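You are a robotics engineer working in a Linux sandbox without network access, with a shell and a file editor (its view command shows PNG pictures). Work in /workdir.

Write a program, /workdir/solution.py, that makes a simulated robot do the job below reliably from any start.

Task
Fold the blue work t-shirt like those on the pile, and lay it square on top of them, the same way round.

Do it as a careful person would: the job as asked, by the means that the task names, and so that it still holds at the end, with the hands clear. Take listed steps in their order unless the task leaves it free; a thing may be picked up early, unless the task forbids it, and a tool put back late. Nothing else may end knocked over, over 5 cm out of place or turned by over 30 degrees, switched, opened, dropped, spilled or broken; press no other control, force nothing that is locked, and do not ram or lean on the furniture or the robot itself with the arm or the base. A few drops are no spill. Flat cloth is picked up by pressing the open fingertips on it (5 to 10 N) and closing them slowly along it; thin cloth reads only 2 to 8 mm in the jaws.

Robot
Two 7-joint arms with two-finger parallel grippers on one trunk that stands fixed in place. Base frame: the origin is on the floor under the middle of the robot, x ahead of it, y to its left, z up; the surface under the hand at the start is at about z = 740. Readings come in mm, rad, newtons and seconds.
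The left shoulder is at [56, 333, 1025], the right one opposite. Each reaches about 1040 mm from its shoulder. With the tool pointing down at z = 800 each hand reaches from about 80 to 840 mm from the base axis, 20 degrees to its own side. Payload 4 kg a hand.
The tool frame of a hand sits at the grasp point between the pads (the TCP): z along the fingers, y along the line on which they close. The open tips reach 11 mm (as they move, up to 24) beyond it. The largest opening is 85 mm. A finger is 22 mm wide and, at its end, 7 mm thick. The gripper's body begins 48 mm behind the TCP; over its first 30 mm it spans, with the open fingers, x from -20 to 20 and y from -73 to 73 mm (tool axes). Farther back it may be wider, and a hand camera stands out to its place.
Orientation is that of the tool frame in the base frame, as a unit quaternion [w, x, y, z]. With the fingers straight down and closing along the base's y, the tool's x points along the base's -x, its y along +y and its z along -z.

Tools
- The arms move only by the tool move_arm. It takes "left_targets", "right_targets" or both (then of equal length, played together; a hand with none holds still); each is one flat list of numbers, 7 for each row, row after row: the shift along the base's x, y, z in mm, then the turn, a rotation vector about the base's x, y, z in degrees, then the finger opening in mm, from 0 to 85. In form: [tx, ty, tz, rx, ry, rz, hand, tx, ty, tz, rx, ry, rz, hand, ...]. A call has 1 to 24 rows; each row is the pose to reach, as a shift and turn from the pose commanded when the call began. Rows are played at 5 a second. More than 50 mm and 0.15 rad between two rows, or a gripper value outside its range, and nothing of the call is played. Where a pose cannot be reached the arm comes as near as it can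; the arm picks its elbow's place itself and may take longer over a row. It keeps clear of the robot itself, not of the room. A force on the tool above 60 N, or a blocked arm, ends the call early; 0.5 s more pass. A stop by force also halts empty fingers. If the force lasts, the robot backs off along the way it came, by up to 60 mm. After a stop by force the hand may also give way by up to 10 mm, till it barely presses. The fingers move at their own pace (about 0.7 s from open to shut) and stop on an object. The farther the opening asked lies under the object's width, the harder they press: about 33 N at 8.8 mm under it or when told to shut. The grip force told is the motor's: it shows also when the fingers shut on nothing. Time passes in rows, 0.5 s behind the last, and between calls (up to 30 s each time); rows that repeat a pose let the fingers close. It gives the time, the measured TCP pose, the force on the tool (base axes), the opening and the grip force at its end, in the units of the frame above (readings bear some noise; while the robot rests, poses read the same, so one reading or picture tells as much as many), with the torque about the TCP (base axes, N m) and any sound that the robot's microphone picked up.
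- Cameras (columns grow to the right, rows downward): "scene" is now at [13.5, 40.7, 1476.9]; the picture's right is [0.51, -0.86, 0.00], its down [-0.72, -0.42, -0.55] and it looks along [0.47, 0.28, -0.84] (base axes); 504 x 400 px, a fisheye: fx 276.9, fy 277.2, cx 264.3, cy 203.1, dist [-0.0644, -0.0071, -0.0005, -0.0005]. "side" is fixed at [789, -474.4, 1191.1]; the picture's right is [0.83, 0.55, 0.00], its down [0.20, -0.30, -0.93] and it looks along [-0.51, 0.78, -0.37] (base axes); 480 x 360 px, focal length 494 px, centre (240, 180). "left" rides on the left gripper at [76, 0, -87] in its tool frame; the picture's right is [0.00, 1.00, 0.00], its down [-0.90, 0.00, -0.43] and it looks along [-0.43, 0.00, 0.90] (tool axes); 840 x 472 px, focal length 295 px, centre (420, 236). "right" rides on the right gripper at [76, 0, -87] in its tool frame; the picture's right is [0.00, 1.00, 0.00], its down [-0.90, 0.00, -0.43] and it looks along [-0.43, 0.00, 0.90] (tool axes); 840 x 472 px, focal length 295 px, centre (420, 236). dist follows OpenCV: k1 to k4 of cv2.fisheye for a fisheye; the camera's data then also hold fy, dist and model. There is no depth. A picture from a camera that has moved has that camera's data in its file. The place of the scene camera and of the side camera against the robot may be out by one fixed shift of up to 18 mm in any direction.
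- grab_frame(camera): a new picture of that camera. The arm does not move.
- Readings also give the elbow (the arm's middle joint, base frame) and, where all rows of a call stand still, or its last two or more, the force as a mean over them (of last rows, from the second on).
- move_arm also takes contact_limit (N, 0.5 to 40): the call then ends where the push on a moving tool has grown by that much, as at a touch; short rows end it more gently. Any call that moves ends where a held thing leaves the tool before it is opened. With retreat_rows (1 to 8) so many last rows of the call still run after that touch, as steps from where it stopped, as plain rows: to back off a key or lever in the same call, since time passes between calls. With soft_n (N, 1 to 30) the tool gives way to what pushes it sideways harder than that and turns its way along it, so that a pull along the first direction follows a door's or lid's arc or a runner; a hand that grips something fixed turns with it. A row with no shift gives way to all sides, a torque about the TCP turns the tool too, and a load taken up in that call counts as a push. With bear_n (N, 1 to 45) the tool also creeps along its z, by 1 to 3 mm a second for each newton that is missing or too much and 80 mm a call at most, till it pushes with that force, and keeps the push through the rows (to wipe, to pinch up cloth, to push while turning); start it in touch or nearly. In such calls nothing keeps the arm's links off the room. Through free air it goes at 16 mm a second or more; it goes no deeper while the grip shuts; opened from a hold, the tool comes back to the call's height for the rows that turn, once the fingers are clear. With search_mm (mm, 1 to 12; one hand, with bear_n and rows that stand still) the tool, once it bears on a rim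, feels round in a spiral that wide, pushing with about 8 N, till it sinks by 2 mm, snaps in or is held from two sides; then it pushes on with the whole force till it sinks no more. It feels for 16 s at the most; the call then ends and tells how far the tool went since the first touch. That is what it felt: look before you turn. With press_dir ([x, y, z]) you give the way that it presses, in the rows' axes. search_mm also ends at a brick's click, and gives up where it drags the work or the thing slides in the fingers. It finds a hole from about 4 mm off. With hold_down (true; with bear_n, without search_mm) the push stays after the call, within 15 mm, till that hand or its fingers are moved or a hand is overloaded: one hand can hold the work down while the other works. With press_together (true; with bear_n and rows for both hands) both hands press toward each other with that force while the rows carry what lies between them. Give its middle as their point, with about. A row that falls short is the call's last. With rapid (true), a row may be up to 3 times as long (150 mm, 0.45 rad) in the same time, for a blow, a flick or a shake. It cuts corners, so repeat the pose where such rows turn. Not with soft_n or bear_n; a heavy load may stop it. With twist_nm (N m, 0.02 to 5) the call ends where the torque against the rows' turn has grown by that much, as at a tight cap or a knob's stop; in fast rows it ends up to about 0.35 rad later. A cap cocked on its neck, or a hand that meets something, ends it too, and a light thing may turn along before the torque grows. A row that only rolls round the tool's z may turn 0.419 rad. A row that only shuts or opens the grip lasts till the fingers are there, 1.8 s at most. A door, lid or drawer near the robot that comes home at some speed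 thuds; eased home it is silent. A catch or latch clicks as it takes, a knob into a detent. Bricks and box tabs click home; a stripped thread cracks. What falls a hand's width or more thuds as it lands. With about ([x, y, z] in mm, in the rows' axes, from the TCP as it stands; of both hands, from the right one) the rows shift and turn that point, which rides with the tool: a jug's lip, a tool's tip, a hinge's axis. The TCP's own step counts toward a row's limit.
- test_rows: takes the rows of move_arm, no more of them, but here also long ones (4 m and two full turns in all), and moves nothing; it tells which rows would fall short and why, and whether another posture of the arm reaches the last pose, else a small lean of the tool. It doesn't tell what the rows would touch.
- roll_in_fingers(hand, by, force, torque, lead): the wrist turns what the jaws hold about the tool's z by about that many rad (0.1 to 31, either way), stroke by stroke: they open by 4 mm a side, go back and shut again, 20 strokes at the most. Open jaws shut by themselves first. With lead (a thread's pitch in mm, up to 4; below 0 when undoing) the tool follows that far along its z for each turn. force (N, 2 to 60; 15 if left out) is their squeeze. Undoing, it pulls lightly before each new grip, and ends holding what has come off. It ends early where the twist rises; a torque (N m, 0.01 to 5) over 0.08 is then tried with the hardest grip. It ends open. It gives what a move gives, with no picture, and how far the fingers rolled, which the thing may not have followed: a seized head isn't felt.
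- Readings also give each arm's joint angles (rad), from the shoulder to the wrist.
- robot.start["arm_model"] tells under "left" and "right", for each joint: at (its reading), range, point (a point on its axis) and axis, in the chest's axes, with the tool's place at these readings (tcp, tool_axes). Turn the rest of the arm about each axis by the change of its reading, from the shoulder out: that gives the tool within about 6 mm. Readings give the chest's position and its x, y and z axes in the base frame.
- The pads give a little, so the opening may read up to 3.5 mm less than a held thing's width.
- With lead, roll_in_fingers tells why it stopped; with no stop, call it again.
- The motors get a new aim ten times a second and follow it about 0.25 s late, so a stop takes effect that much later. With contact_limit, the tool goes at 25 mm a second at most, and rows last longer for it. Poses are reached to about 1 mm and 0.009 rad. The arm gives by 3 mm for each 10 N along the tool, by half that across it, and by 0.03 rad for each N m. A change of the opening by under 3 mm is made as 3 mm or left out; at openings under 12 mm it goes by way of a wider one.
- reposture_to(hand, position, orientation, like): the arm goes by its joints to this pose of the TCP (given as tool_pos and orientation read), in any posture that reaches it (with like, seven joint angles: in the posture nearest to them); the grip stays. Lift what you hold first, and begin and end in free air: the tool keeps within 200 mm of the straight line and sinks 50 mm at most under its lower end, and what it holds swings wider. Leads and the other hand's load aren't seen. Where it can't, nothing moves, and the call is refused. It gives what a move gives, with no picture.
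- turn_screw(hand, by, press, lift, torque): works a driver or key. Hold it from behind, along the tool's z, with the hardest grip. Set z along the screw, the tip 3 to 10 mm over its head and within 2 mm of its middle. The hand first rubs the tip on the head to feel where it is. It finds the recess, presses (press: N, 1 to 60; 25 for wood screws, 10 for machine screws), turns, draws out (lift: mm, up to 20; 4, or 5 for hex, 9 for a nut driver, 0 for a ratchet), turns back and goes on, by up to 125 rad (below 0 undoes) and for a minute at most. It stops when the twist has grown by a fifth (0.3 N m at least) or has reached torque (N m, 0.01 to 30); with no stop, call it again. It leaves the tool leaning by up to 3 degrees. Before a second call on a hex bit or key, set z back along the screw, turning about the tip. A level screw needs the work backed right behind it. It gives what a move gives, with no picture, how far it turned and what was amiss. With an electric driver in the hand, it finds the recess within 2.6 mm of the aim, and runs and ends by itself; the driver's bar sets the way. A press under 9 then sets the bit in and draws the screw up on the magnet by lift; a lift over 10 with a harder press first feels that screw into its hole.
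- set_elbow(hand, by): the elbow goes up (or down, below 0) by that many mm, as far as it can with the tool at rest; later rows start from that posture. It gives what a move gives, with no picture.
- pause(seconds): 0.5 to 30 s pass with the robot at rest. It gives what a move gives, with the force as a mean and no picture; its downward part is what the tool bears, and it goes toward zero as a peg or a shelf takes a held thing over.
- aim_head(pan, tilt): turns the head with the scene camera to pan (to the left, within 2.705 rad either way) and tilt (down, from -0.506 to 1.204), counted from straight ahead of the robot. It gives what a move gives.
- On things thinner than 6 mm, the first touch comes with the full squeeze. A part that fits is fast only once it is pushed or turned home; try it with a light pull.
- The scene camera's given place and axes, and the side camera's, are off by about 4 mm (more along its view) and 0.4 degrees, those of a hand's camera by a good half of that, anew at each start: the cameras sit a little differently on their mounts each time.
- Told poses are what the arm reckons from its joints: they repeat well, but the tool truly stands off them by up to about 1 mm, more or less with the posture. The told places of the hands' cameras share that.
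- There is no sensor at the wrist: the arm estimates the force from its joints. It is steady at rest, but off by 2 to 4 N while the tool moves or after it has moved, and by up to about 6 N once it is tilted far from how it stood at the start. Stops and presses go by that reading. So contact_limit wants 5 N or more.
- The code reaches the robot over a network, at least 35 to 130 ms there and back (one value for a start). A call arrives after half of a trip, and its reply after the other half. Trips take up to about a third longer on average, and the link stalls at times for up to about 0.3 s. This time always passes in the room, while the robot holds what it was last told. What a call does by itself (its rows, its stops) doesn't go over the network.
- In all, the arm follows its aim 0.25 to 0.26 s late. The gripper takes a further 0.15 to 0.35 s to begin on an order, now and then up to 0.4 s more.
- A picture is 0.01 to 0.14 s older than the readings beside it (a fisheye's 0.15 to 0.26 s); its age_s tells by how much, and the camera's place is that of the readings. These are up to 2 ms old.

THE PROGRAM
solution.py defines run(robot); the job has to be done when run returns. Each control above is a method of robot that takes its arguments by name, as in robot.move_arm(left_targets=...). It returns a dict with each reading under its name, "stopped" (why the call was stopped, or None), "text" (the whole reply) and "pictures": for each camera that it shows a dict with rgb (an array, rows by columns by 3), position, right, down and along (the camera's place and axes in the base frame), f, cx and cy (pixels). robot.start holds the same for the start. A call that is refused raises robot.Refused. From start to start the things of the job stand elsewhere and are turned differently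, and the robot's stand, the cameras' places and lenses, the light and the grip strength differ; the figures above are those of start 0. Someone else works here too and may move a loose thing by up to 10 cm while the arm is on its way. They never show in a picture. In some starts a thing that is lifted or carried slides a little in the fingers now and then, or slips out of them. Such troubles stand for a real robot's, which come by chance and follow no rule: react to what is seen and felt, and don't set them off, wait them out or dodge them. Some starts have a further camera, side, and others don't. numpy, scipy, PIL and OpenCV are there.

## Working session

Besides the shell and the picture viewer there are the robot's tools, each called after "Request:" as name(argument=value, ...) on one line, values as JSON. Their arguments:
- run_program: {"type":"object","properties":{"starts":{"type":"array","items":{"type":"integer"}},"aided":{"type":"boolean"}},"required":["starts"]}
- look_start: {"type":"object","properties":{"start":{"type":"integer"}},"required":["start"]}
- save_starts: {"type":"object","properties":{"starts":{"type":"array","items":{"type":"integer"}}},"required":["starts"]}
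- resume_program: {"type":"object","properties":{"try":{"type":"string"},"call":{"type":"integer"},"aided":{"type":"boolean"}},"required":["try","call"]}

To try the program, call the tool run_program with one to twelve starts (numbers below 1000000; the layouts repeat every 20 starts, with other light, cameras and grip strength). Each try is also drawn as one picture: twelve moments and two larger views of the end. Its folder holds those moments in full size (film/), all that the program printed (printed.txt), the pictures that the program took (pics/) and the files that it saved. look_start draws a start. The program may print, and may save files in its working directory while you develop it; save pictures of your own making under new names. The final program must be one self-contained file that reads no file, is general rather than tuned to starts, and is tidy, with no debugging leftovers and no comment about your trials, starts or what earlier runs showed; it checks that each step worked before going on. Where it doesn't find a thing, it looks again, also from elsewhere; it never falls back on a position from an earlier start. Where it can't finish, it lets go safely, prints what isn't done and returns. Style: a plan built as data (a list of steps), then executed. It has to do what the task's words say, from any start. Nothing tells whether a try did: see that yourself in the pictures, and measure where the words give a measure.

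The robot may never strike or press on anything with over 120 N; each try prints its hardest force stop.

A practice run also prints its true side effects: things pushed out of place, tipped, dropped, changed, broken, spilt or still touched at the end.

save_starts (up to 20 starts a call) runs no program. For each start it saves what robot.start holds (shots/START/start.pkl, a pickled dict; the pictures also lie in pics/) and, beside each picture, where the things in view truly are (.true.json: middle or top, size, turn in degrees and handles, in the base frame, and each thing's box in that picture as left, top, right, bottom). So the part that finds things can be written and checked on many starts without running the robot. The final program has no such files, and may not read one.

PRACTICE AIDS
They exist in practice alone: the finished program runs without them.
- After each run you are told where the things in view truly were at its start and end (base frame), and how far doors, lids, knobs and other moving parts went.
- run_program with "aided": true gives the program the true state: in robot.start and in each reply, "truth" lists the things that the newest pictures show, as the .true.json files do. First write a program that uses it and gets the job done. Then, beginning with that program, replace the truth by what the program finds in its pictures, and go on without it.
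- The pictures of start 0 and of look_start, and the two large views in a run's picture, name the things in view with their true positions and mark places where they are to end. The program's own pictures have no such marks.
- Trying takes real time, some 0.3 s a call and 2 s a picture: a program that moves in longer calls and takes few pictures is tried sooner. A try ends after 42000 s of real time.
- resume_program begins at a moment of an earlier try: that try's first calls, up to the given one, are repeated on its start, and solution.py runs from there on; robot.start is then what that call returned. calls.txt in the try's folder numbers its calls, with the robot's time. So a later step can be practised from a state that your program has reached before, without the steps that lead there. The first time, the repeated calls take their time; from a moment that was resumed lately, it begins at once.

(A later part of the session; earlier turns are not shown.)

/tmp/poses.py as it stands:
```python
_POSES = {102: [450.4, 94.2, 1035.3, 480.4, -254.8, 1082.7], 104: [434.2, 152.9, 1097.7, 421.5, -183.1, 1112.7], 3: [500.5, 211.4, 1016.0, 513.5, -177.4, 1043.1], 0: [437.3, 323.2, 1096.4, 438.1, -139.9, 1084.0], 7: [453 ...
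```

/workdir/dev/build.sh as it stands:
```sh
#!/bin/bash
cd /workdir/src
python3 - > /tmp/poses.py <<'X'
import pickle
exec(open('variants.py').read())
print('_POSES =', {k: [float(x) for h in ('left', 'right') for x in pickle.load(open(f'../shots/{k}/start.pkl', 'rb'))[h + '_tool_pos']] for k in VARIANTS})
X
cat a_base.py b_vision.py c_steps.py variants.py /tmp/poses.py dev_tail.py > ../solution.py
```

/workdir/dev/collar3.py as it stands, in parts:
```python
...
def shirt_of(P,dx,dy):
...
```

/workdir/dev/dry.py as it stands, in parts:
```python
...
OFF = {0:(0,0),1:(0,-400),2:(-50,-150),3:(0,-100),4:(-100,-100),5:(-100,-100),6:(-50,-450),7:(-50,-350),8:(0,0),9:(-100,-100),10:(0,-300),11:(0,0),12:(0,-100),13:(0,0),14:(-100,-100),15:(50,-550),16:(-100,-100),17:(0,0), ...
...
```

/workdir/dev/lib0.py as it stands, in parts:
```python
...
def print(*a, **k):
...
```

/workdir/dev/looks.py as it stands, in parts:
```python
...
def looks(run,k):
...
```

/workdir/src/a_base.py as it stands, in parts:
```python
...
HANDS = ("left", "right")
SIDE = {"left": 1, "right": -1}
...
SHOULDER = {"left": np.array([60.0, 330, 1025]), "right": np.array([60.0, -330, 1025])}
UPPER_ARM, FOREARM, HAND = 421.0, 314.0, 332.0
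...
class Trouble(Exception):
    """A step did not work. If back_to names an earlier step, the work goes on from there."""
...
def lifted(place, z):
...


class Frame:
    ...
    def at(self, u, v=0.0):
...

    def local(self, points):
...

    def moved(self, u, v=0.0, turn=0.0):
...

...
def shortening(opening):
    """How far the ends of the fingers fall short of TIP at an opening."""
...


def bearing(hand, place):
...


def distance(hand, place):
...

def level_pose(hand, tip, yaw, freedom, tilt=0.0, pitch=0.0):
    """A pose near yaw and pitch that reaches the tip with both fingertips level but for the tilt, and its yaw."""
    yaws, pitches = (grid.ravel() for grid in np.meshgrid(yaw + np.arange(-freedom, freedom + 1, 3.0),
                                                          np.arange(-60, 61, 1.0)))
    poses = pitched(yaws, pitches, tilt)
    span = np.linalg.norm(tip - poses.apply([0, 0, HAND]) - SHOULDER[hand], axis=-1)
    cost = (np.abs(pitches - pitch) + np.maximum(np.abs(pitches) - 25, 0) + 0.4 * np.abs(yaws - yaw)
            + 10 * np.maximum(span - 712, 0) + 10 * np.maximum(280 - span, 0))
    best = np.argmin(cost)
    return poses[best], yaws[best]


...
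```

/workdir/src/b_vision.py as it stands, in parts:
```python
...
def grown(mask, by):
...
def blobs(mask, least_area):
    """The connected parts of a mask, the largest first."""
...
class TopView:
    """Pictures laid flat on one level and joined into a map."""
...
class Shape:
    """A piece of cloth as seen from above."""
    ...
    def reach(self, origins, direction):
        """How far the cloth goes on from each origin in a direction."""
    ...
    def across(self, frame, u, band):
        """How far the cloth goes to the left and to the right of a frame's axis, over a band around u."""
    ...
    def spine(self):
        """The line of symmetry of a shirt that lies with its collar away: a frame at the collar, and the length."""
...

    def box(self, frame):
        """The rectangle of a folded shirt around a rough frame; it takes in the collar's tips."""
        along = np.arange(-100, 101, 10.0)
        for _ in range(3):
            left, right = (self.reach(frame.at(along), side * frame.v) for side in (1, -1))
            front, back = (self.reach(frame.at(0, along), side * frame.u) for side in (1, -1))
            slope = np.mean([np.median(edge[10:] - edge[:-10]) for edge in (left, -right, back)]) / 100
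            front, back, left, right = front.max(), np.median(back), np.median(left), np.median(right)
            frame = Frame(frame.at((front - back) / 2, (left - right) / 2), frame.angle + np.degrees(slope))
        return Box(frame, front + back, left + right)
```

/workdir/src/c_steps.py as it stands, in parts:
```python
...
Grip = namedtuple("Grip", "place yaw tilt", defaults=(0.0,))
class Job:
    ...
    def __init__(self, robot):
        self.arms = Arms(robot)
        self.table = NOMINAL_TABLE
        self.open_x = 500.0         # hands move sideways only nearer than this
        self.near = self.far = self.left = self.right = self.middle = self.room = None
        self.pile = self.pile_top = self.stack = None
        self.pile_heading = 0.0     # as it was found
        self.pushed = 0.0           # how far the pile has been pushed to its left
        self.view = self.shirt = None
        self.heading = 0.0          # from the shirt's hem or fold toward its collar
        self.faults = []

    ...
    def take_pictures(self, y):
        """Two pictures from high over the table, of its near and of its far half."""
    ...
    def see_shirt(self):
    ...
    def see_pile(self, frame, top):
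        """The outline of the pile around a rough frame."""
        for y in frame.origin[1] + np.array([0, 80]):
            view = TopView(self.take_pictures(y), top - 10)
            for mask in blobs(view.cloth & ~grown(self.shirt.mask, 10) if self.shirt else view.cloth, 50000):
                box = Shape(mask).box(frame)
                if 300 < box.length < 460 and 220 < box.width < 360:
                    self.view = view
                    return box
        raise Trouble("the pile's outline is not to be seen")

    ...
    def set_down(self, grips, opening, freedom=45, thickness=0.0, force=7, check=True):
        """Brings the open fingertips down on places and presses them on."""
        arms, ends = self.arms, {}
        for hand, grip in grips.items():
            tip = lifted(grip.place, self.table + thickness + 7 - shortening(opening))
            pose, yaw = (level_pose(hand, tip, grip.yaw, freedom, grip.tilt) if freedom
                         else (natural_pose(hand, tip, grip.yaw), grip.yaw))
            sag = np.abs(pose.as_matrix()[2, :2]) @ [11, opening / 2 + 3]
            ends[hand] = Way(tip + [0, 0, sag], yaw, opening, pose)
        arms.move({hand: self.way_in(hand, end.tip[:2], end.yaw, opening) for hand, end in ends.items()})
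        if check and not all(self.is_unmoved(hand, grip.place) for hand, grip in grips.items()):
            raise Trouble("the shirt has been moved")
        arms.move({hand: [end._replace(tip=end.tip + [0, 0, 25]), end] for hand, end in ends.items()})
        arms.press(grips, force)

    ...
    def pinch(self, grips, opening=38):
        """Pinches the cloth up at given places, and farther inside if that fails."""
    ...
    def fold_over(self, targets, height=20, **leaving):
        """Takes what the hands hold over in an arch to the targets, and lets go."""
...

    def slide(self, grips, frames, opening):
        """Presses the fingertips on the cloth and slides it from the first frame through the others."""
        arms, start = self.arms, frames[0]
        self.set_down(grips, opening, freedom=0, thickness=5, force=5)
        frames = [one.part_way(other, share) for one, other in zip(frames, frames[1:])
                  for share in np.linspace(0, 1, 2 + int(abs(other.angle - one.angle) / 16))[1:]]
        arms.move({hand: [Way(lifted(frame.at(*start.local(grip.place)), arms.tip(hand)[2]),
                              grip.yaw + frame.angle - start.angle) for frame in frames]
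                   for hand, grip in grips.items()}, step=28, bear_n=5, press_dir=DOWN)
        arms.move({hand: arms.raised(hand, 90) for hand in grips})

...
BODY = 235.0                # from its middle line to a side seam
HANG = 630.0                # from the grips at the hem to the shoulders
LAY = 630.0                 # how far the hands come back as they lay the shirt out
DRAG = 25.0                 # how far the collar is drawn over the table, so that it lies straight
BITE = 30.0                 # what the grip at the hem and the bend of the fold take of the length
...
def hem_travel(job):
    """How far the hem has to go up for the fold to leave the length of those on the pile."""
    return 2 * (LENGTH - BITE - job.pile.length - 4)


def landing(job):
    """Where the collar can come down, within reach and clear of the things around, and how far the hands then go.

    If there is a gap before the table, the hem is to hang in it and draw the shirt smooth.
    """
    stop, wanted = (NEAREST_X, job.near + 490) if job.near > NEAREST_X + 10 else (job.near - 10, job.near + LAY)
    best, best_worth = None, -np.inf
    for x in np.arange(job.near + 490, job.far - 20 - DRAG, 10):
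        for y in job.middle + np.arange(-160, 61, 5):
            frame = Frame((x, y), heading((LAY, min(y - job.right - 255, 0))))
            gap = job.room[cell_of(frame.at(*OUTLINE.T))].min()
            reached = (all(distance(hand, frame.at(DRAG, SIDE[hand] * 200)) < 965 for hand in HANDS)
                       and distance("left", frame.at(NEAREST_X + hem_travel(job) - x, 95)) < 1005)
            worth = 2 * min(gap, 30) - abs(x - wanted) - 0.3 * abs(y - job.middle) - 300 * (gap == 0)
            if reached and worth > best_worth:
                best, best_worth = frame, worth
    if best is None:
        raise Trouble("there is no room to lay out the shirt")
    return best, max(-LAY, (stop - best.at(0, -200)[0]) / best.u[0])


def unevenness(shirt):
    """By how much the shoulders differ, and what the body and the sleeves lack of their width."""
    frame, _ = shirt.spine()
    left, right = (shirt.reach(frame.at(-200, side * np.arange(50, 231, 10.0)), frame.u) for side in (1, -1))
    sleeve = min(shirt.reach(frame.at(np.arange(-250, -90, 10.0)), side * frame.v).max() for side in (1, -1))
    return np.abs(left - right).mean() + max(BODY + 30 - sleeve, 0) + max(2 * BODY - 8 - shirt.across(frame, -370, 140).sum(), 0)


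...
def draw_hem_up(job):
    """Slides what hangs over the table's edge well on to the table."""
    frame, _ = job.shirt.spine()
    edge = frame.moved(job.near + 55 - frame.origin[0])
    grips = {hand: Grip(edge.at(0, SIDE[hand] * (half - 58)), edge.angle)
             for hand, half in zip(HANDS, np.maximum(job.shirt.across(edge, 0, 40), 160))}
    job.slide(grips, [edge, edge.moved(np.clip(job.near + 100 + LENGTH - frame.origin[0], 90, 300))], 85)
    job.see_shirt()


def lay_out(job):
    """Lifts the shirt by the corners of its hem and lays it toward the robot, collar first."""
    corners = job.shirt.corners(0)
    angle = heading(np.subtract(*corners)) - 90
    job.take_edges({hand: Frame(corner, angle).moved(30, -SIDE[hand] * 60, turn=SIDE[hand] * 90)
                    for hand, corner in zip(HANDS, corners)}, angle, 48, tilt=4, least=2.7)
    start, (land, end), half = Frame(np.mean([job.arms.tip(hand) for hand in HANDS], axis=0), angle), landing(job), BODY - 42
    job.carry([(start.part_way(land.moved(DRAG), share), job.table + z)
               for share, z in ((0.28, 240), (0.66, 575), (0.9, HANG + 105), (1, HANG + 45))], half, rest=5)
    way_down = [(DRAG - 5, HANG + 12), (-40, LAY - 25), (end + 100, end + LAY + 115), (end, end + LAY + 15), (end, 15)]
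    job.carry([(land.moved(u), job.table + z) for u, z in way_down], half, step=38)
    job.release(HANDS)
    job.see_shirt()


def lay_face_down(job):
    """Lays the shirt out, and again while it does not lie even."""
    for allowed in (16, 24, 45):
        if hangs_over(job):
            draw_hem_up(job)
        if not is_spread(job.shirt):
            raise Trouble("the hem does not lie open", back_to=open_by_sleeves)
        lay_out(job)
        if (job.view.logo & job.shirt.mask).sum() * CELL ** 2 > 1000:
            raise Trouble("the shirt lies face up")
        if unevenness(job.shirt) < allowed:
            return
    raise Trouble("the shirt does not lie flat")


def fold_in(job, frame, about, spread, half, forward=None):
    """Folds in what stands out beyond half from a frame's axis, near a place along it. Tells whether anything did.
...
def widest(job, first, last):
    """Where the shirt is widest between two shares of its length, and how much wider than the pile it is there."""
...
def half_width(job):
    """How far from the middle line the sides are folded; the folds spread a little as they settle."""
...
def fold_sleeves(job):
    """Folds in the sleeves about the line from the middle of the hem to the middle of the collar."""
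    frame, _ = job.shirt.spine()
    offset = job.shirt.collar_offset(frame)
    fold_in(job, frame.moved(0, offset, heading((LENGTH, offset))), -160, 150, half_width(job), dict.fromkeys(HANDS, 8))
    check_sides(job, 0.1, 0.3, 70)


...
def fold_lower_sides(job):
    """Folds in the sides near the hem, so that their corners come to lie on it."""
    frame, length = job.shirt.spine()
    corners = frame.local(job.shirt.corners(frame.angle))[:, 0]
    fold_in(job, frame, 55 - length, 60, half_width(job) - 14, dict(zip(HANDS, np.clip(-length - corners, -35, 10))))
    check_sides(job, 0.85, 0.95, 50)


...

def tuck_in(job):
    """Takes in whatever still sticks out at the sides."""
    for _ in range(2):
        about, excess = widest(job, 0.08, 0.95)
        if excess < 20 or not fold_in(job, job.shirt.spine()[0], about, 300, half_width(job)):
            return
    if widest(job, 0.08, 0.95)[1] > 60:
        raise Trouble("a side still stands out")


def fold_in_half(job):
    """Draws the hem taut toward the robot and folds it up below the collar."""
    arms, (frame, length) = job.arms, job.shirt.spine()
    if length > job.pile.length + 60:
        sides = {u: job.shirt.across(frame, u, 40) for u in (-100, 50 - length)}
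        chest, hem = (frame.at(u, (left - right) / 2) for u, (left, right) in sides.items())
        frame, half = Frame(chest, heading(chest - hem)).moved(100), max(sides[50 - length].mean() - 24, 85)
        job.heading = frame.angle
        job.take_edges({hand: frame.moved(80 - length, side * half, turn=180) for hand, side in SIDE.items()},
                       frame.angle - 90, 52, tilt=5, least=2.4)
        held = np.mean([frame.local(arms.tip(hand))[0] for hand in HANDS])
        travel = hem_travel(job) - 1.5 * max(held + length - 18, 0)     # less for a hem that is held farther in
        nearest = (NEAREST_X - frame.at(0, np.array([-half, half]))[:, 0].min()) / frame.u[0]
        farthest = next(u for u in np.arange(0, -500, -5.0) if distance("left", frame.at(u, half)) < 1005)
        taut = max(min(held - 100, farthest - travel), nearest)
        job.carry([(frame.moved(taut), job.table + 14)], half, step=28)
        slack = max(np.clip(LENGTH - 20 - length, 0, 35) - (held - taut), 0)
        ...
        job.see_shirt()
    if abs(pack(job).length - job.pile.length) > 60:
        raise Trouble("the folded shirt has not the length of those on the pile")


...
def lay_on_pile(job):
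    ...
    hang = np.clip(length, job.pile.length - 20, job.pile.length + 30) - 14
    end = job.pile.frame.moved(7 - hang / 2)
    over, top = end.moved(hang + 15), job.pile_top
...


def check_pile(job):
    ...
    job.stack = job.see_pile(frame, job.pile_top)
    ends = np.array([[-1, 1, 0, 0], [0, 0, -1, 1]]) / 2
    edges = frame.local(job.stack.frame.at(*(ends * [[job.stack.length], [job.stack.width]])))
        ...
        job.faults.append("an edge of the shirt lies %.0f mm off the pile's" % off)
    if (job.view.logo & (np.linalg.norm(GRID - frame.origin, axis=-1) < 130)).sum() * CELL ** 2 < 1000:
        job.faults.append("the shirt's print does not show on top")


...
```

View /workdir/v/m.png

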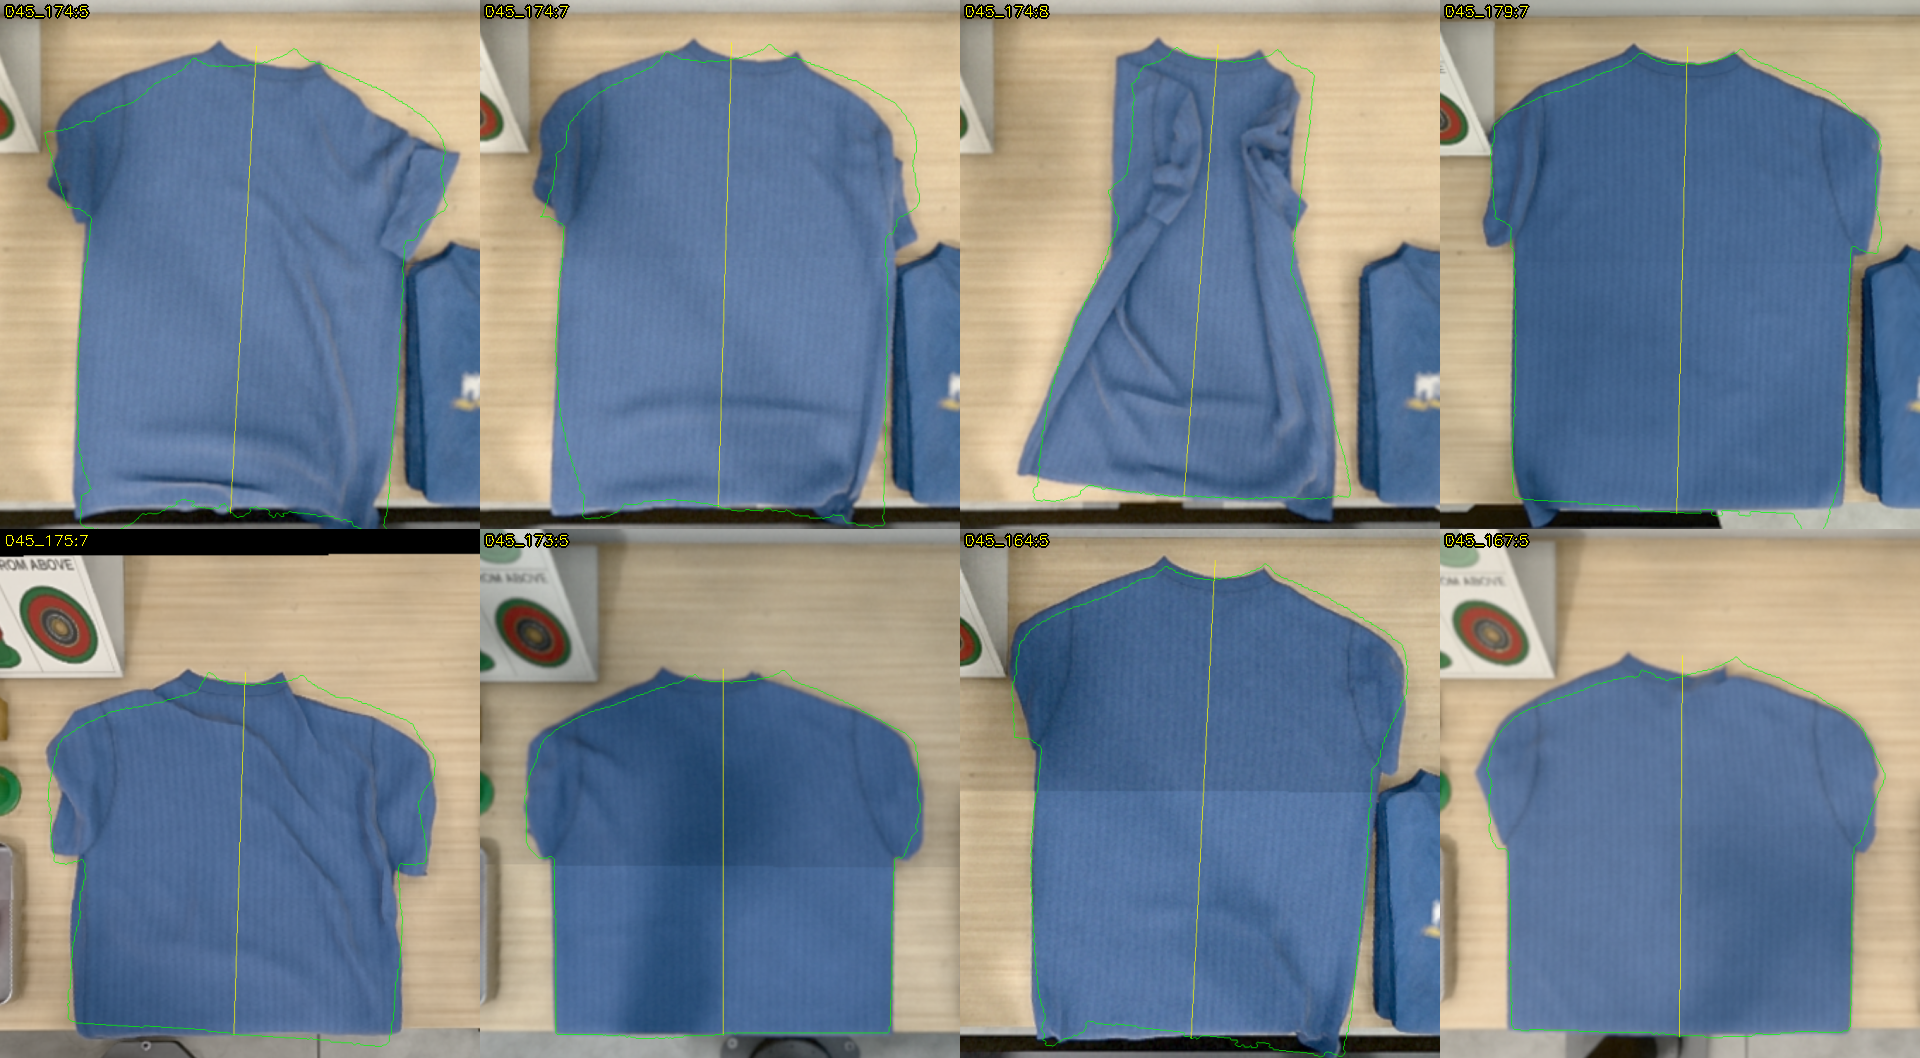

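```bash
cd /workdir && for f in a_base b_vision c_steps; do cp src/$f.py old/${f}_045.py; done && python3 - <<'X'
def sub(s,a,b):
    assert s.count(a)==1,(s.count(a),a)
    return s.replace(a,b)
p='src/a_base.py'; s=open(p).read()
s=sub(s,'''def level_pose(hand, tip, yaw, freedom, tilt=0.0, pitch=0.0):
    """A pose near yaw and pitch that reaches the tip with both fingertips level but for the tilt, and its yaw."""
''','''def wrist_of(tip, pose):
    return tip - pose.apply([0, 0, HAND])


def level_pose(hand, tip, yaw, freedom, tilt=0.0, pitch=0.0, beside=()):
    """A pose near yaw and pitch that reaches the tip with both fingertips level but for the tilt, and its yaw.

    The wrist keeps away from that of a hand that stands beside it.
    """
''')
s=sub(s,'''    span = np.linalg.norm(tip - poses.apply([0, 0, HAND]) - SHOULDER[hand], axis=-1)
''','''    wrists = wrist_of(tip, poses)
    span = np.linalg.norm(wrists - SHOULDER[hand], axis=-1)
''')
s=sub(s,'''10 * np.maximum(280 - span, 0))
''','''10 * np.maximum(258 - span, 0))
    for other in beside:
        cost += np.maximum(155 - np.linalg.norm(wrists - wrist_of(other.tip, other.pose), axis=-1), 0)
''')
open(p,'w').write(s)

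p='src/b_vision.py'; s=open(p).read()
s=sub(s,'''    def box(self, frame):''','''    def loose_end(self, frame, side, first, last):
        """The tip of what juts out most from one side along a stretch of a frame's axis, and how far it does."""
        along = np.arange(first, last, 4.0)
        edge = self.reach(frame.at(along), side * frame.v)
        jut = edge - ndimage.grey_opening(edge, 30)
        most = np.argmax(jut)
        return frame.moved(along[most], side * edge[most]), jut[most]

    def box(self, frame):''')
open(p,'w').write(s)

p='src/c_steps.py'; s=open(p).read()
s=sub(s,'''            view = TopView(self.take_pictures(y), top - 10)
            for mask in blobs(view.cloth & ~grown(self.shirt.mask, 10) if self.shirt else view.cloth, 50000):
                box = Shape(mask).box(frame)
                if 300 < box.length < 460 and 220 < box.width < 360:
                    self.view = view
''','''            pictures = self.take_pictures(y)
            view = TopView(pictures, top - 10)
            cloth = view.cloth & TopView(pictures, self.table + 8).cloth        # leaves out a flank seen aslant
            for mask in blobs(cloth & ~grown(self.shirt.mask, 10) if self.shirt else cloth, 50000):
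                outline = Shape(mask)
                box = outline.box(frame)
                if 300 < box.length < 460 and 220 < box.width < 360:
                    self.view, self.pile_outline = view, outline
''')
s=sub(s,"self.pile = self.pile_top = self.stack = None","self.pile = self.pile_top = self.pile_outline = self.stack = None")
s=sub(s,'''        for hand, grip in grips.items():
            tip = lifted(grip.place, self.table + thickness + 7 - shortening(opening))
            pose, yaw = (level_pose(hand, tip, grip.yaw, freedom, grip.tilt) if freedom
''','''        for hand, grip in sorted(grips.items(), key=lambda item: distance(item[0], item[1].place)):
            tip = lifted(grip.place, self.table + thickness + 7 - shortening(opening))
            beside = [arms.at[other] for other in arms.holding] + list(ends.values())
            pose, yaw = (level_pose(hand, tip, grip.yaw, freedom, grip.tilt, beside=beside) if freedom
''')
s=sub(s,"def slide(self, grips, frames, opening):","def slide(self, grips, frames, opening, thickness=5):")
s=sub(s,"freedom=0, thickness=5, force=5)","freedom=0, thickness=thickness, force=5)")
s=sub(s,'''    sleeve = min(shirt.reach(frame.at(np.arange(-250, -90, 10.0)), side * frame.v).max() for side in (1, -1))
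    return np.abs(left - right).mean() + max(BODY + 30 - sleeve, 0) + max(2 * BODY - 8 - shirt.across(frame, -370, 140).sum(), 0)
''','''    sleeve, body = shirt.across(frame, -170, 60).min(), shirt.across(frame, -370, 140).sum()
    return np.abs(left - right).mean() + max(BODY + 28 - sleeve, 0) + max(2 * BODY - 4 - body, 0)
''')
s=sub(s,'''    grips = {hand: Grip(edge.at(0, SIDE[hand] * (half - 58)), edge.angle)
             for hand, half in zip(HANDS, np.maximum(job.shirt.across(edge, 0, 40), 160))}
''','''    places = edge.at(0, (np.maximum(job.shirt.across(edge, 0, 40), 170) - 62) * [1, -1])
    grips = {hand: Grip(place, bearing(hand, place)) for hand, place in zip(HANDS, places)}
''')
s=sub(s,"90, 300))], 85)","90, 300))], 70, thickness=-2)")
s=sub(s,"for allowed in (16, 24, 45):","for allowed in (16, 18, 22, 45):")
s=sub(s,"(1, HANG + 45))], half, rest=5)","(1, HANG + 45))], half, skew=4, rest=5)")
s=sub(s,"for u, z in way_down], half, step=38)","for u, z in way_down], half, skew=4, step=38)")
s=sub(s,"DRAG = 25.0 ","DRAG = 30.0 ")
s=sub(s,"job.far - 20 - DRAG, 10)","job.far - 15 - DRAG, 10)")
s=sub(s,"job.pile.length - 4)","job.pile.length)")
s=sub(s,"offset))), -160, 150, half_width","offset))), -175, 150, half_width")
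s=sub(s,"half_width(job) - 14, dict","half_width(job) - 11, dict")
s=sub(s,"frame.angle - 90, 52, tilt=5, least=2.4)","frame.angle - 90, 58, tilt=5, least=2.9)")
s=sub(s,"max(held + length - 18, 0)","max(held + length - 20, 0)")
a=s.index('def tuck_in(job):'); b=s.index('def fold_in_half')
s=s[:a]+'''def tuck_in(job):
    """Takes in what is still too wide, and lays the loose ends that jut out at the sides inside."""
    for _ in range(2):
        about, excess = widest(job, 0.08, 0.95)
        if excess < 30 or not fold_in(job, job.shirt.spine()[0], about, 300, half_width(job)):
            break
    for hand, side in SIDE.items():
        frame, length = job.shirt.spine()
        tip, jut = job.shirt.loose_end(frame, side, 30 - length, -50)
        if jut > 12:
            job.pinch({hand: Grip(tip.at(0, -side * max(jut - 12, 6)), -90 * side)})
            job.fold_over({hand: tip.at(0, -side * (2 * jut + 32))}, aside=side * 100 * frame.v)
            job.see_shirt()
    if widest(job, 0.08, 0.95)[1] > 60:
        raise Trouble("a side still stands out")


'''+s[b:]
s=sub(s,"end = job.pile.frame.moved(7 - hang / 2)","end = job.pile.frame.moved(0, turn=-1.5).moved(10 - hang / 2)")
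a=s.index("    ends = np.array([[-1, 1, 0, 0]"); b=s.index("    if (job.view.logo & (np.linalg")
s=s[:a]+'''    points = frame.local(job.pile_outline.points)
    off = np.abs(np.abs([points.min(axis=0), points.max(axis=0)]) - [length / 2, width / 2]).max()
    if off > 25:
        job.faults.append("an edge of the shirt lies %.0f mm off the pile's" % off)
    jut = max(job.pile_outline.loose_end(frame, side, 20 - length / 2, length / 2 - 40)[1] for side in (1, -1))
    if jut > 15:
        job.faults.append("a part of the shirt sticks out by %.0f mm" % jut)
'''+s[b:]
open(p,'w').write(s)
X
python3 - <<'X'
exec(open('/workdir/dev/collar3.py').read().split("if __name__=='__main__':\n  ims")[0])
for a in "045_174:10 045_179:10 045_175:10 045_164:8 045_173:8 045_167:8 042_178:7 042_169:7 042_163:8 042_166:8 042_161:8 042_171:8".split():
    a,i=a.split(':'); r,k=a.split('_'); k=int(k); dx,dy=OFF[k%20]; L=looks(r,k); v,s=shirt_of(L[int(i)][1],dx,dy); f,ln=s.spine()
    print(a,[(round(f.local(t.origin)[0]),j) for t,j in (s.loose_end(f,sd,30-ln,-50) for sd in (1,-1))], 'uneven', [round(unevenness(shirt_of(L[j][1],dx,dy)[1])) for j in ((5,7) if i=='10' else (5,))])
X
dev/build.sh; python3 dev/dry.py 7 19 15 0 2>/dev/null | grep -v "^step"
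```

```text
045_174 [(-364, np.float64(3.0)), (-236, np.float64(19.0))] uneven [36, 39]
045_179 [(-81, np.float64(4.0)), (-649, np.float64(8.0))] uneven [31, 13]
045_175 [(-246, np.float64(5.0)), (-650, np.float64(10.0))] uneven [76, 28]
045_164 [(-439, np.float64(4.0)), (-479, np.float64(4.0))] uneven [14]
045_173 [(-649, np.float64(2.0)), (-133, np.float64(6.0))] uneven [10]
045_167 [(-157, np.float64(8.0)), (-309, np.float64(3.0))] uneven [14]
042_178 [(-61, np.float64(6.0)), (-617, np.float64(9.0))] uneven [16]
042_169 [(-53, np.float64(9.0)), (-581, np.float64(3.0))] uneven [12]
042_163 [(-76, np.float64(4.0)), (-56, np.float64(6.0))] uneven [13]
042_166 [(-62, np.float64(6.0)), (-294, np.float64(4.0))] uneven [39]
042_161 [(-64, np.float64(5.0)), (-636, np.float64(6.0))] uneven [10]
042_171 [(-625, np.float64(3.0)), (-629, np.float64(15.0))] uneven [43]
layout 7
    landing   [820. 124.] 0 520
    reach fold_in_half right 261 301 [ 285. -343.  775.]
    lean fold_in_half right 24
    pile bring_pile_near  [ 481. -233.]
    close lay_on_pile  132
    pile put_pile_back  [ 481. -342.]
   t 316
done
layout 19
    landing   [930.  17.] -3 630
    stand fold_sleeves left
    reach fold_in_half right 261 303 [ 233. -514.  773.]
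    lean turn_round left 29
    pile bring_pile_near  [ 481. -164.]
    close lay_on_pile  128
    pile put_pile_back  [ 481. -343.]
   t 331
done
layout 15
    lean open_by_sleeves left 33
    landing   [819. 154.] 0 519
    lean draw_in_seams left 28
    stand fold_in_half left
    lean turn_round left 30
    pile bring_pile_near  [481. -66.]
    lean lay_on_pile left 48
    reach lay_on_pile left 699 724 [ 722. -453. 1157.]
    pile put_pile_back  [ 481. -275.]
   t 341
done
layout 0
    landing   [820. 125.] 0 520
    close fold_in_half  127
    lean turn_round right 25
    close lay_on_pile  124
    close check_pile  128
   t 263
done
```

```bash
cd /workdir && wc -l src/*.py && cat dev/build.sh && cat src/a_base.py
```

```text
  318 src/a_base.py
  145 src/b_vision.py
  627 src/c_steps.py
   47 src/dev_tail.py
   13 src/t_survey.py
    1 src/variants.py
 1151 total
#!/bin/bash
cd /workdir/src
python3 - > /tmp/poses.py <<'X'
import pickle
exec(open('variants.py').read())
print('_POSES =', {k: [float(x) for h in ('left', 'right') for x in pickle.load(open(f'../shots/{k}/start.pkl', 'rb'))[h + '_tool_pos']] for k in VARIANTS})
X
cat a_base.py b_vision.py c_steps.py variants.py /tmp/poses.py dev_tail.py > ../solution.py
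"""Fold the crumpled t-shirt like those on the pile and lay it on top of them.

The shirt is opened by its sleeves, laid out face down by its hem, folded in at
the sides and in half, turned on the table, and carried by its fold to the pile,
where it comes down face up.

Places are those of the fingertips in the base frame, in mm. Angles are in degrees.
"""
from collections import Counter, namedtuple
from contextlib import suppress

import cv2
import numpy as np
from scipy import ndimage, stats
from scipy.spatial.transform import Rotation, Slerp

HANDS = ("left", "right")
SIDE = {"left": 1, "right": -1}

# The robot.
SHOULDER = {"left": np.array([60.0, 330, 1025]), "right": np.array([60.0, -330, 1025])}
UPPER_ARM, FOREARM, HAND = 421.0, 314.0, 332.0
TIP = 22.0                  # from the TCP to the ends of nearly shut fingers
NEAREST_X = 230.0           # a hand works no closer to the trunk than this
EASY_POSTURE = [0, 0.4, 0, 1.4, 0, 1.3, 0]
RIGHT_ELBOW_OUT = [-1.0, 0.5, -1.0, 1.3, 0.3, 1.6, 0]
TOOL_DOWN = Rotation.from_quat([1, 0, 0, 0])
NOMINAL_TABLE = 740.0
DOWN = [0, 0, -1]


class Trouble(Exception):
    """A step did not work. If back_to names an earlier step, the work goes on from there."""

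    def __init__(self, why, back_to=None):
        super().__init__(why)
        self.back_to = back_to


# ------------------------------------------------------------------ geometry

def unit(vector):
    return np.asarray(vector, float) / np.linalg.norm(vector)


def heading(vector):
    return np.degrees(np.arctan2(vector[1], vector[0]))


def toward(angle):
    return np.array([np.cos(np.radians(angle)), np.sin(np.radians(angle))])


def wrapped(angle):
    return (angle + 180) % 360 - 180


def lifted(place, z):
    return np.array([place[0], place[1], z], float)


class Frame:
    """A place and a heading on the table: u runs along the heading, v to its left."""

    def __init__(self, origin, angle):
        self.origin, self.angle = np.array(origin[:2], float), angle
        self.u, self.v = toward(angle), toward(angle + 90)

    def at(self, u, v=0.0):
        return self.origin + np.multiply.outer(u, self.u) + np.multiply.outer(v, self.v)

    def local(self, points):
        return (np.asarray(points)[..., :2] - self.origin) @ np.c_[self.u, self.v]

    def moved(self, u, v=0.0, turn=0.0):
        return Frame(self.at(u, v), self.angle + turn)

    def part_way(self, other, share):
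        return Frame(self.origin + share * (other.origin - self.origin), self.angle + share * (other.angle - self.angle))


def shortening(opening):
    """How far the ends of the fingers fall short of TIP at an opening."""
    return 55 - np.sqrt(57 ** 2 - (opening / 2 - 5) ** 2)


def bearing(hand, place):
    return heading(np.asarray(place)[:2] - SHOULDER[hand][:2])


def distance(hand, place):
    return np.linalg.norm(np.asarray(place)[:2] - SHOULDER[hand][:2])


def needed_lean(hand, tip):
    """The least lean of the tool, away from the shoulder, that lets the arm reach the tip."""
    lean = np.radians(np.arange(-40, 112, 0.25))
    out = distance(hand, tip) - HAND * np.sin(lean)
    up = tip[2] - SHOULDER[hand][2] + HAND * np.cos(lean)
    span = np.hypot(out, up)
    opening = np.arccos(np.clip((span ** 2 + FOREARM ** 2 - UPPER_ARM ** 2) / (2 * span * FOREARM), -1, 1))
    wrist_bend = np.arctan2(up, out) - opening - lean + np.pi / 2
    cost = (0.05 * np.abs(np.degrees(lean)) + np.maximum(span - 700, 0) + np.maximum(300 - span, 0)
            + 300 * np.maximum(np.abs(wrist_bend) - 1.8, 0))
    return np.degrees(lean[np.argmin(cost)])


def leaning(direction, lean):
    """The turn that swings a hanging tool's tip toward a heading."""
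    return Rotation.from_rotvec(np.radians(lean) * lifted(toward(direction - 90), 0))


def natural_pose(hand, tip, yaw):
    """Fingers down, the camera toward yaw, leaning only as far as the reach asks.

    Where a hand comes close in front of the other arm's shoulder, its wrist stays farther out.
    """
    ahead = np.clip((-SIDE[hand] * tip[1] - 50) / 150, 0, 1) * np.clip(330 - tip[0], 0, 130)
    under_wrist = tip + np.array([ahead, 0, 0])
    return (leaning(180, np.degrees(ahead / HAND)) * leaning(bearing(hand, under_wrist), needed_lean(hand, under_wrist))
            * pitched(yaw, 0))


def pitched(yaw, pitch, tilt=0.0):
    """Pitch swings the tip toward yaw; tilt swings it to the left of that, along the line of closing."""
    angles = np.stack(np.broadcast_arrays(yaw, -pitch, tilt), -1)
    return Rotation.from_euler("ZYX", angles, degrees=True) * TOOL_DOWN


def clearance(pose):
    """How high the fingertips have to be for the gripper's body to stay off the table."""
    return np.abs(pose.as_matrix()[2]) @ [20, 73, -70] + 4


def wrist_of(tip, pose):
    return tip - pose.apply([0, 0, HAND])


def level_pose(hand, tip, yaw, freedom, tilt=0.0, pitch=0.0, beside=()):
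    """A pose near yaw and pitch that reaches the tip with both fingertips level but for the tilt, and its yaw.

    The wrist keeps away from that of a hand that stands beside it.
    """
    yaws, pitches = (grid.ravel() for grid in np.meshgrid(yaw + np.arange(-freedom, freedom + 1, 3.0),
                                                          np.arange(-60, 61, 1.0)))
    poses = pitched(yaws, pitches, tilt)
    wrists = wrist_of(tip, poses)
    span = np.linalg.norm(wrists - SHOULDER[hand], axis=-1)
    cost = (np.abs(pitches - pitch) + np.maximum(np.abs(pitches) - 25, 0) + 0.4 * np.abs(yaws - yaw)
            + 10 * np.maximum(span - 712, 0) + 10 * np.maximum(258 - span, 0))
    for other in beside:
        cost += np.maximum(155 - np.linalg.norm(wrists - wrist_of(other.tip, other.pose), axis=-1), 0)
    best = np.argmin(cost)
    return poses[best], yaws[best]


# -------------------------------------------------------------------- motion

# A waypoint; what is left out stays. Without a pose the tool takes its natural one.
Way = namedtuple("Way", "tip yaw opening pose", defaults=(None,) * 4)


class Arms:
    """Moves the fingertips through waypoints and keeps track of what they hold."""

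    def __init__(self, robot):
        self.robot, self.reading = robot, robot.start
        self.at = {}
        self.holding = set()
        for hand in HANDS:
            tip, pose = self.measured(hand)
            self.at[hand] = Way(tip, heading(pose.apply([1, 0, 0])), min(85.0, self.width(hand)), pose)

    def _call(self, control, **arguments):
        try:
            return getattr(self.robot, control)(**arguments)
        except self.robot.Refused as refusal:
            raise Trouble("the robot refused %s (%s)" % (control, refusal)) from refusal

    def measured(self, hand):
        w, x, y, z = self.reading[hand + "_orientation"]
        pose = Rotation.from_quat([x, y, z, w])
        return np.array(self.reading[hand + "_tool_pos"], float) + pose.apply([0, 0, TIP]), pose

    def width(self, hand):
        return self.reading[hand + "_grip_width"]

    def squeeze(self, hand):
        return self.reading[hand + "_finger_force"]

    def tip(self, hand):
        return self.at[hand].tip

    def shifted(self, hand, shift):
        return Way(self.tip(hand) + shift, pose=self.at[hand].pose)

    def raised(self, hand, by):
        return Way(self.tip(hand) + [0, 0, by])

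    def _take_measured(self, hand):
        tip, pose = self.measured(hand)
        self.at[hand] = self.at[hand]._replace(tip=tip, pose=pose)

    @staticmethod
    def _leg(hand, start, way, shares):
        """Points on the way from one waypoint to the next: tips, yaws, openings and poses."""
        end = [old if new is None else new for old, new in zip(start[:3], way[:3])]
        tips, yaws, openings = (old + np.multiply.outer(shares, np.subtract(new, old)) for old, new in zip(start, end))
        natural = Rotation.concatenate([natural_pose(hand, tip, yaw) for tip, yaw in zip(tips, yaws)])
        first = (start.pose * natural[0].inv()).as_rotvec()
        last = np.zeros(3) if way.pose is None else (way.pose * natural[-1].inv()).as_rotvec()
        return Way(tips, yaws, openings, Rotation.from_rotvec(first + np.outer(shares, last - first)) * natural)

    def _rows(self, ways, step):
        """Cuts the hands' ways into rows of equal number, none longer than step."""
        rows = {hand: [self.at[hand]] for hand in ways}
        shares = np.linspace(0, 1, 25)
        for i in range(max(map(len, ways.values()))):
            legs = {hand: self._leg(hand, rows[hand][-1], way[min(i, len(way) - 1)], shares) for hand, way in ways.items()}
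            effort = np.full(len(shares) - 1, 1e-6)
            for tips, _, _, poses in legs.values():
                effort = np.max([effort, (poses[1:] * poses[:-1].inv()).magnitude() / 0.13,
                                 np.linalg.norm(np.diff(tips - poses.apply([0, 0, TIP]), axis=0), axis=1) / step], axis=0)
            done = np.r_[0, np.cumsum(effort)]
            count = max(1, int(np.ceil(done[-1] - 1e-3)))
            cuts = np.interp(np.arange(1, count + 1) / count * done[-1], done, shares)
            for hand, leg in legs.items():
                for share, pose in zip(cuts, Slerp(shares, leg.pose)(cuts)):
                    rows[hand].append(Way(*(part[0] + share * (part[-1] - part[0]) for part in leg[:3]), pose))
        return {hand: way[1:] for hand, way in rows.items()}

    def _targets(self, hand, ways):
        now = self.at[hand]
        origin = now.tip - now.pose.apply([0, 0, TIP])
        numbers = [np.r_[way.tip - way.pose.apply([0, 0, TIP]) - origin,
                         (way.pose * now.pose.inv()).as_rotvec(degrees=True),
                         np.clip(way.opening, 0, 85)] for way in ways]
        return np.round(numbers, 3).ravel().tolist()

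    def _play(self, rows, **options):
        self.reading = self._call("move_arm", **options,
                                  **{hand + "_targets": self._targets(hand, ways) for hand, ways in rows.items()})
        stopped = self.reading["stopped"]
        gaps = np.max([[np.linalg.norm(self.measured(hand)[0] - way.tip) for way in ways]
                       for hand, ways in rows.items()], axis=0)
        for hand, ways in rows.items():
            self.at[hand] = ways[np.argmin(gaps) if stopped else -1]
            if stopped or "bear_n" in options or gaps[-1] > 12:
                self._take_measured(hand)
        lost = {hand for hand in self.holding if self.width(hand) < 0.4}
        if lost:
            self.holding -= lost
            raise Trouble("the cloth slipped from the %s hand" % " and the ".join(sorted(lost)))
        if stopped and "left the tool" in stopped:      # only cloth that clung to the fingers has come off
            return self.move({hand: ways[np.argmin(gaps):] for hand, ways in rows.items()}, **options)
        if "contact_limit" not in options and (stopped or gaps[-1] > 40):
            raise Trouble("an arm did not get through (%s)" % (stopped or "%.0f mm short" % gaps[-1]))
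        return bool(stopped)

    def move(self, ways, step=45.0, rest=0, **options):
        """Plays the hands' waypoints together. Tells whether a touch ended the move."""
        rows = self._rows({hand: way if isinstance(way, list) else [way] for hand, way in ways.items()}, step)
        rows = {hand: way + way[-1:] * rest for hand, way in rows.items()}
        return any(self._play({hand: way[i:i + 24] for hand, way in rows.items()}, **options)
                   for i in range(0, max(map(len, rows.values())), 24))

    def set_fingers(self, hands, opening, **options):
        if opening > 0:
            self.holding -= set(hands)
        self._play({hand: [self.at[hand]._replace(opening=opening)] for hand in hands}, **options)

    def press(self, hands, force):
        """Lets fingertips that are close over a surface sink till they bear on it."""
        self._play({hand: [self.at[hand]] * 3 for hand in hands}, bear_n=force, press_dir=DOWN)

    def shut_slowly(self, hands, force):
        """Shuts the pressing fingers along the surface; the hand rises as they grow longer."""
        rows = {}
        for hand in hands:
            now = self.at[hand]
            rows[hand] = [now._replace(opening=opening, tip=now.tip + [0, 0, shortening(now.opening) - shortening(opening)])
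                          for opening in now.opening * np.array([0.8, 0.6, 0.4, 0.2, 0, 0])]
        self._play(rows, bear_n=force, press_dir=DOWN)
        if any(self.width(hand) > 11 for hand in hands):
            self._play({hand: [self.at[hand]] * 2 for hand in hands}, bear_n=force, press_dir=DOWN)

    def touch_down(self, hand, lowest):
        """Lowers the hand till it touches. Tells whether it did."""
        return self.move({hand: self.shifted(hand, [0, 0, lowest - self.tip(hand)[2]])}, step=10, contact_limit=5)

    def unwind(self, hand, way, posture=EASY_POSTURE):
        """Brings an empty hand to a waypoint by its joints, as near to a posture as it can."""
        pose = natural_pose(hand, way.tip, way.yaw) if way.pose is None else way.pose
        x, y, z, w = pose.as_quat().tolist()
        self.reading = self._call("reposture_to", hand=hand, position=(way.tip - pose.apply([0, 0, TIP])).tolist(),
                                  orientation=[w, x, y, z], like=posture)
        self.at[hand] = self.at[hand]._replace(yaw=way.yaw)
        self._take_measured(hand)

    def is_wound_up(self, hand):
        joints = self.reading[hand + "_joint angles"]
        return max(abs(joints[0]), abs(joints[2]), abs(joints[4])) > 2 or joints[1] < -0.6

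    def picture(self, camera):
        return self._call("grab_frame", camera=camera)["pictures"][camera]


def parked(hand):
    return Way(lifted(SHOULDER[hand][:2] + 430 * toward(40 * SIDE[hand]), 1100), 0)


def looking(y, pitch):
    """The right hand high over the table, with its camera facing down."""
    pose = pitched(0, pitch)
    wrist = SHOULDER["right"] + [260, np.clip(y - SHOULDER["right"][1], -400, 400), 505]
    return Way(wrist + pose.apply([0, 0, HAND]), 0, 85, pose)
```

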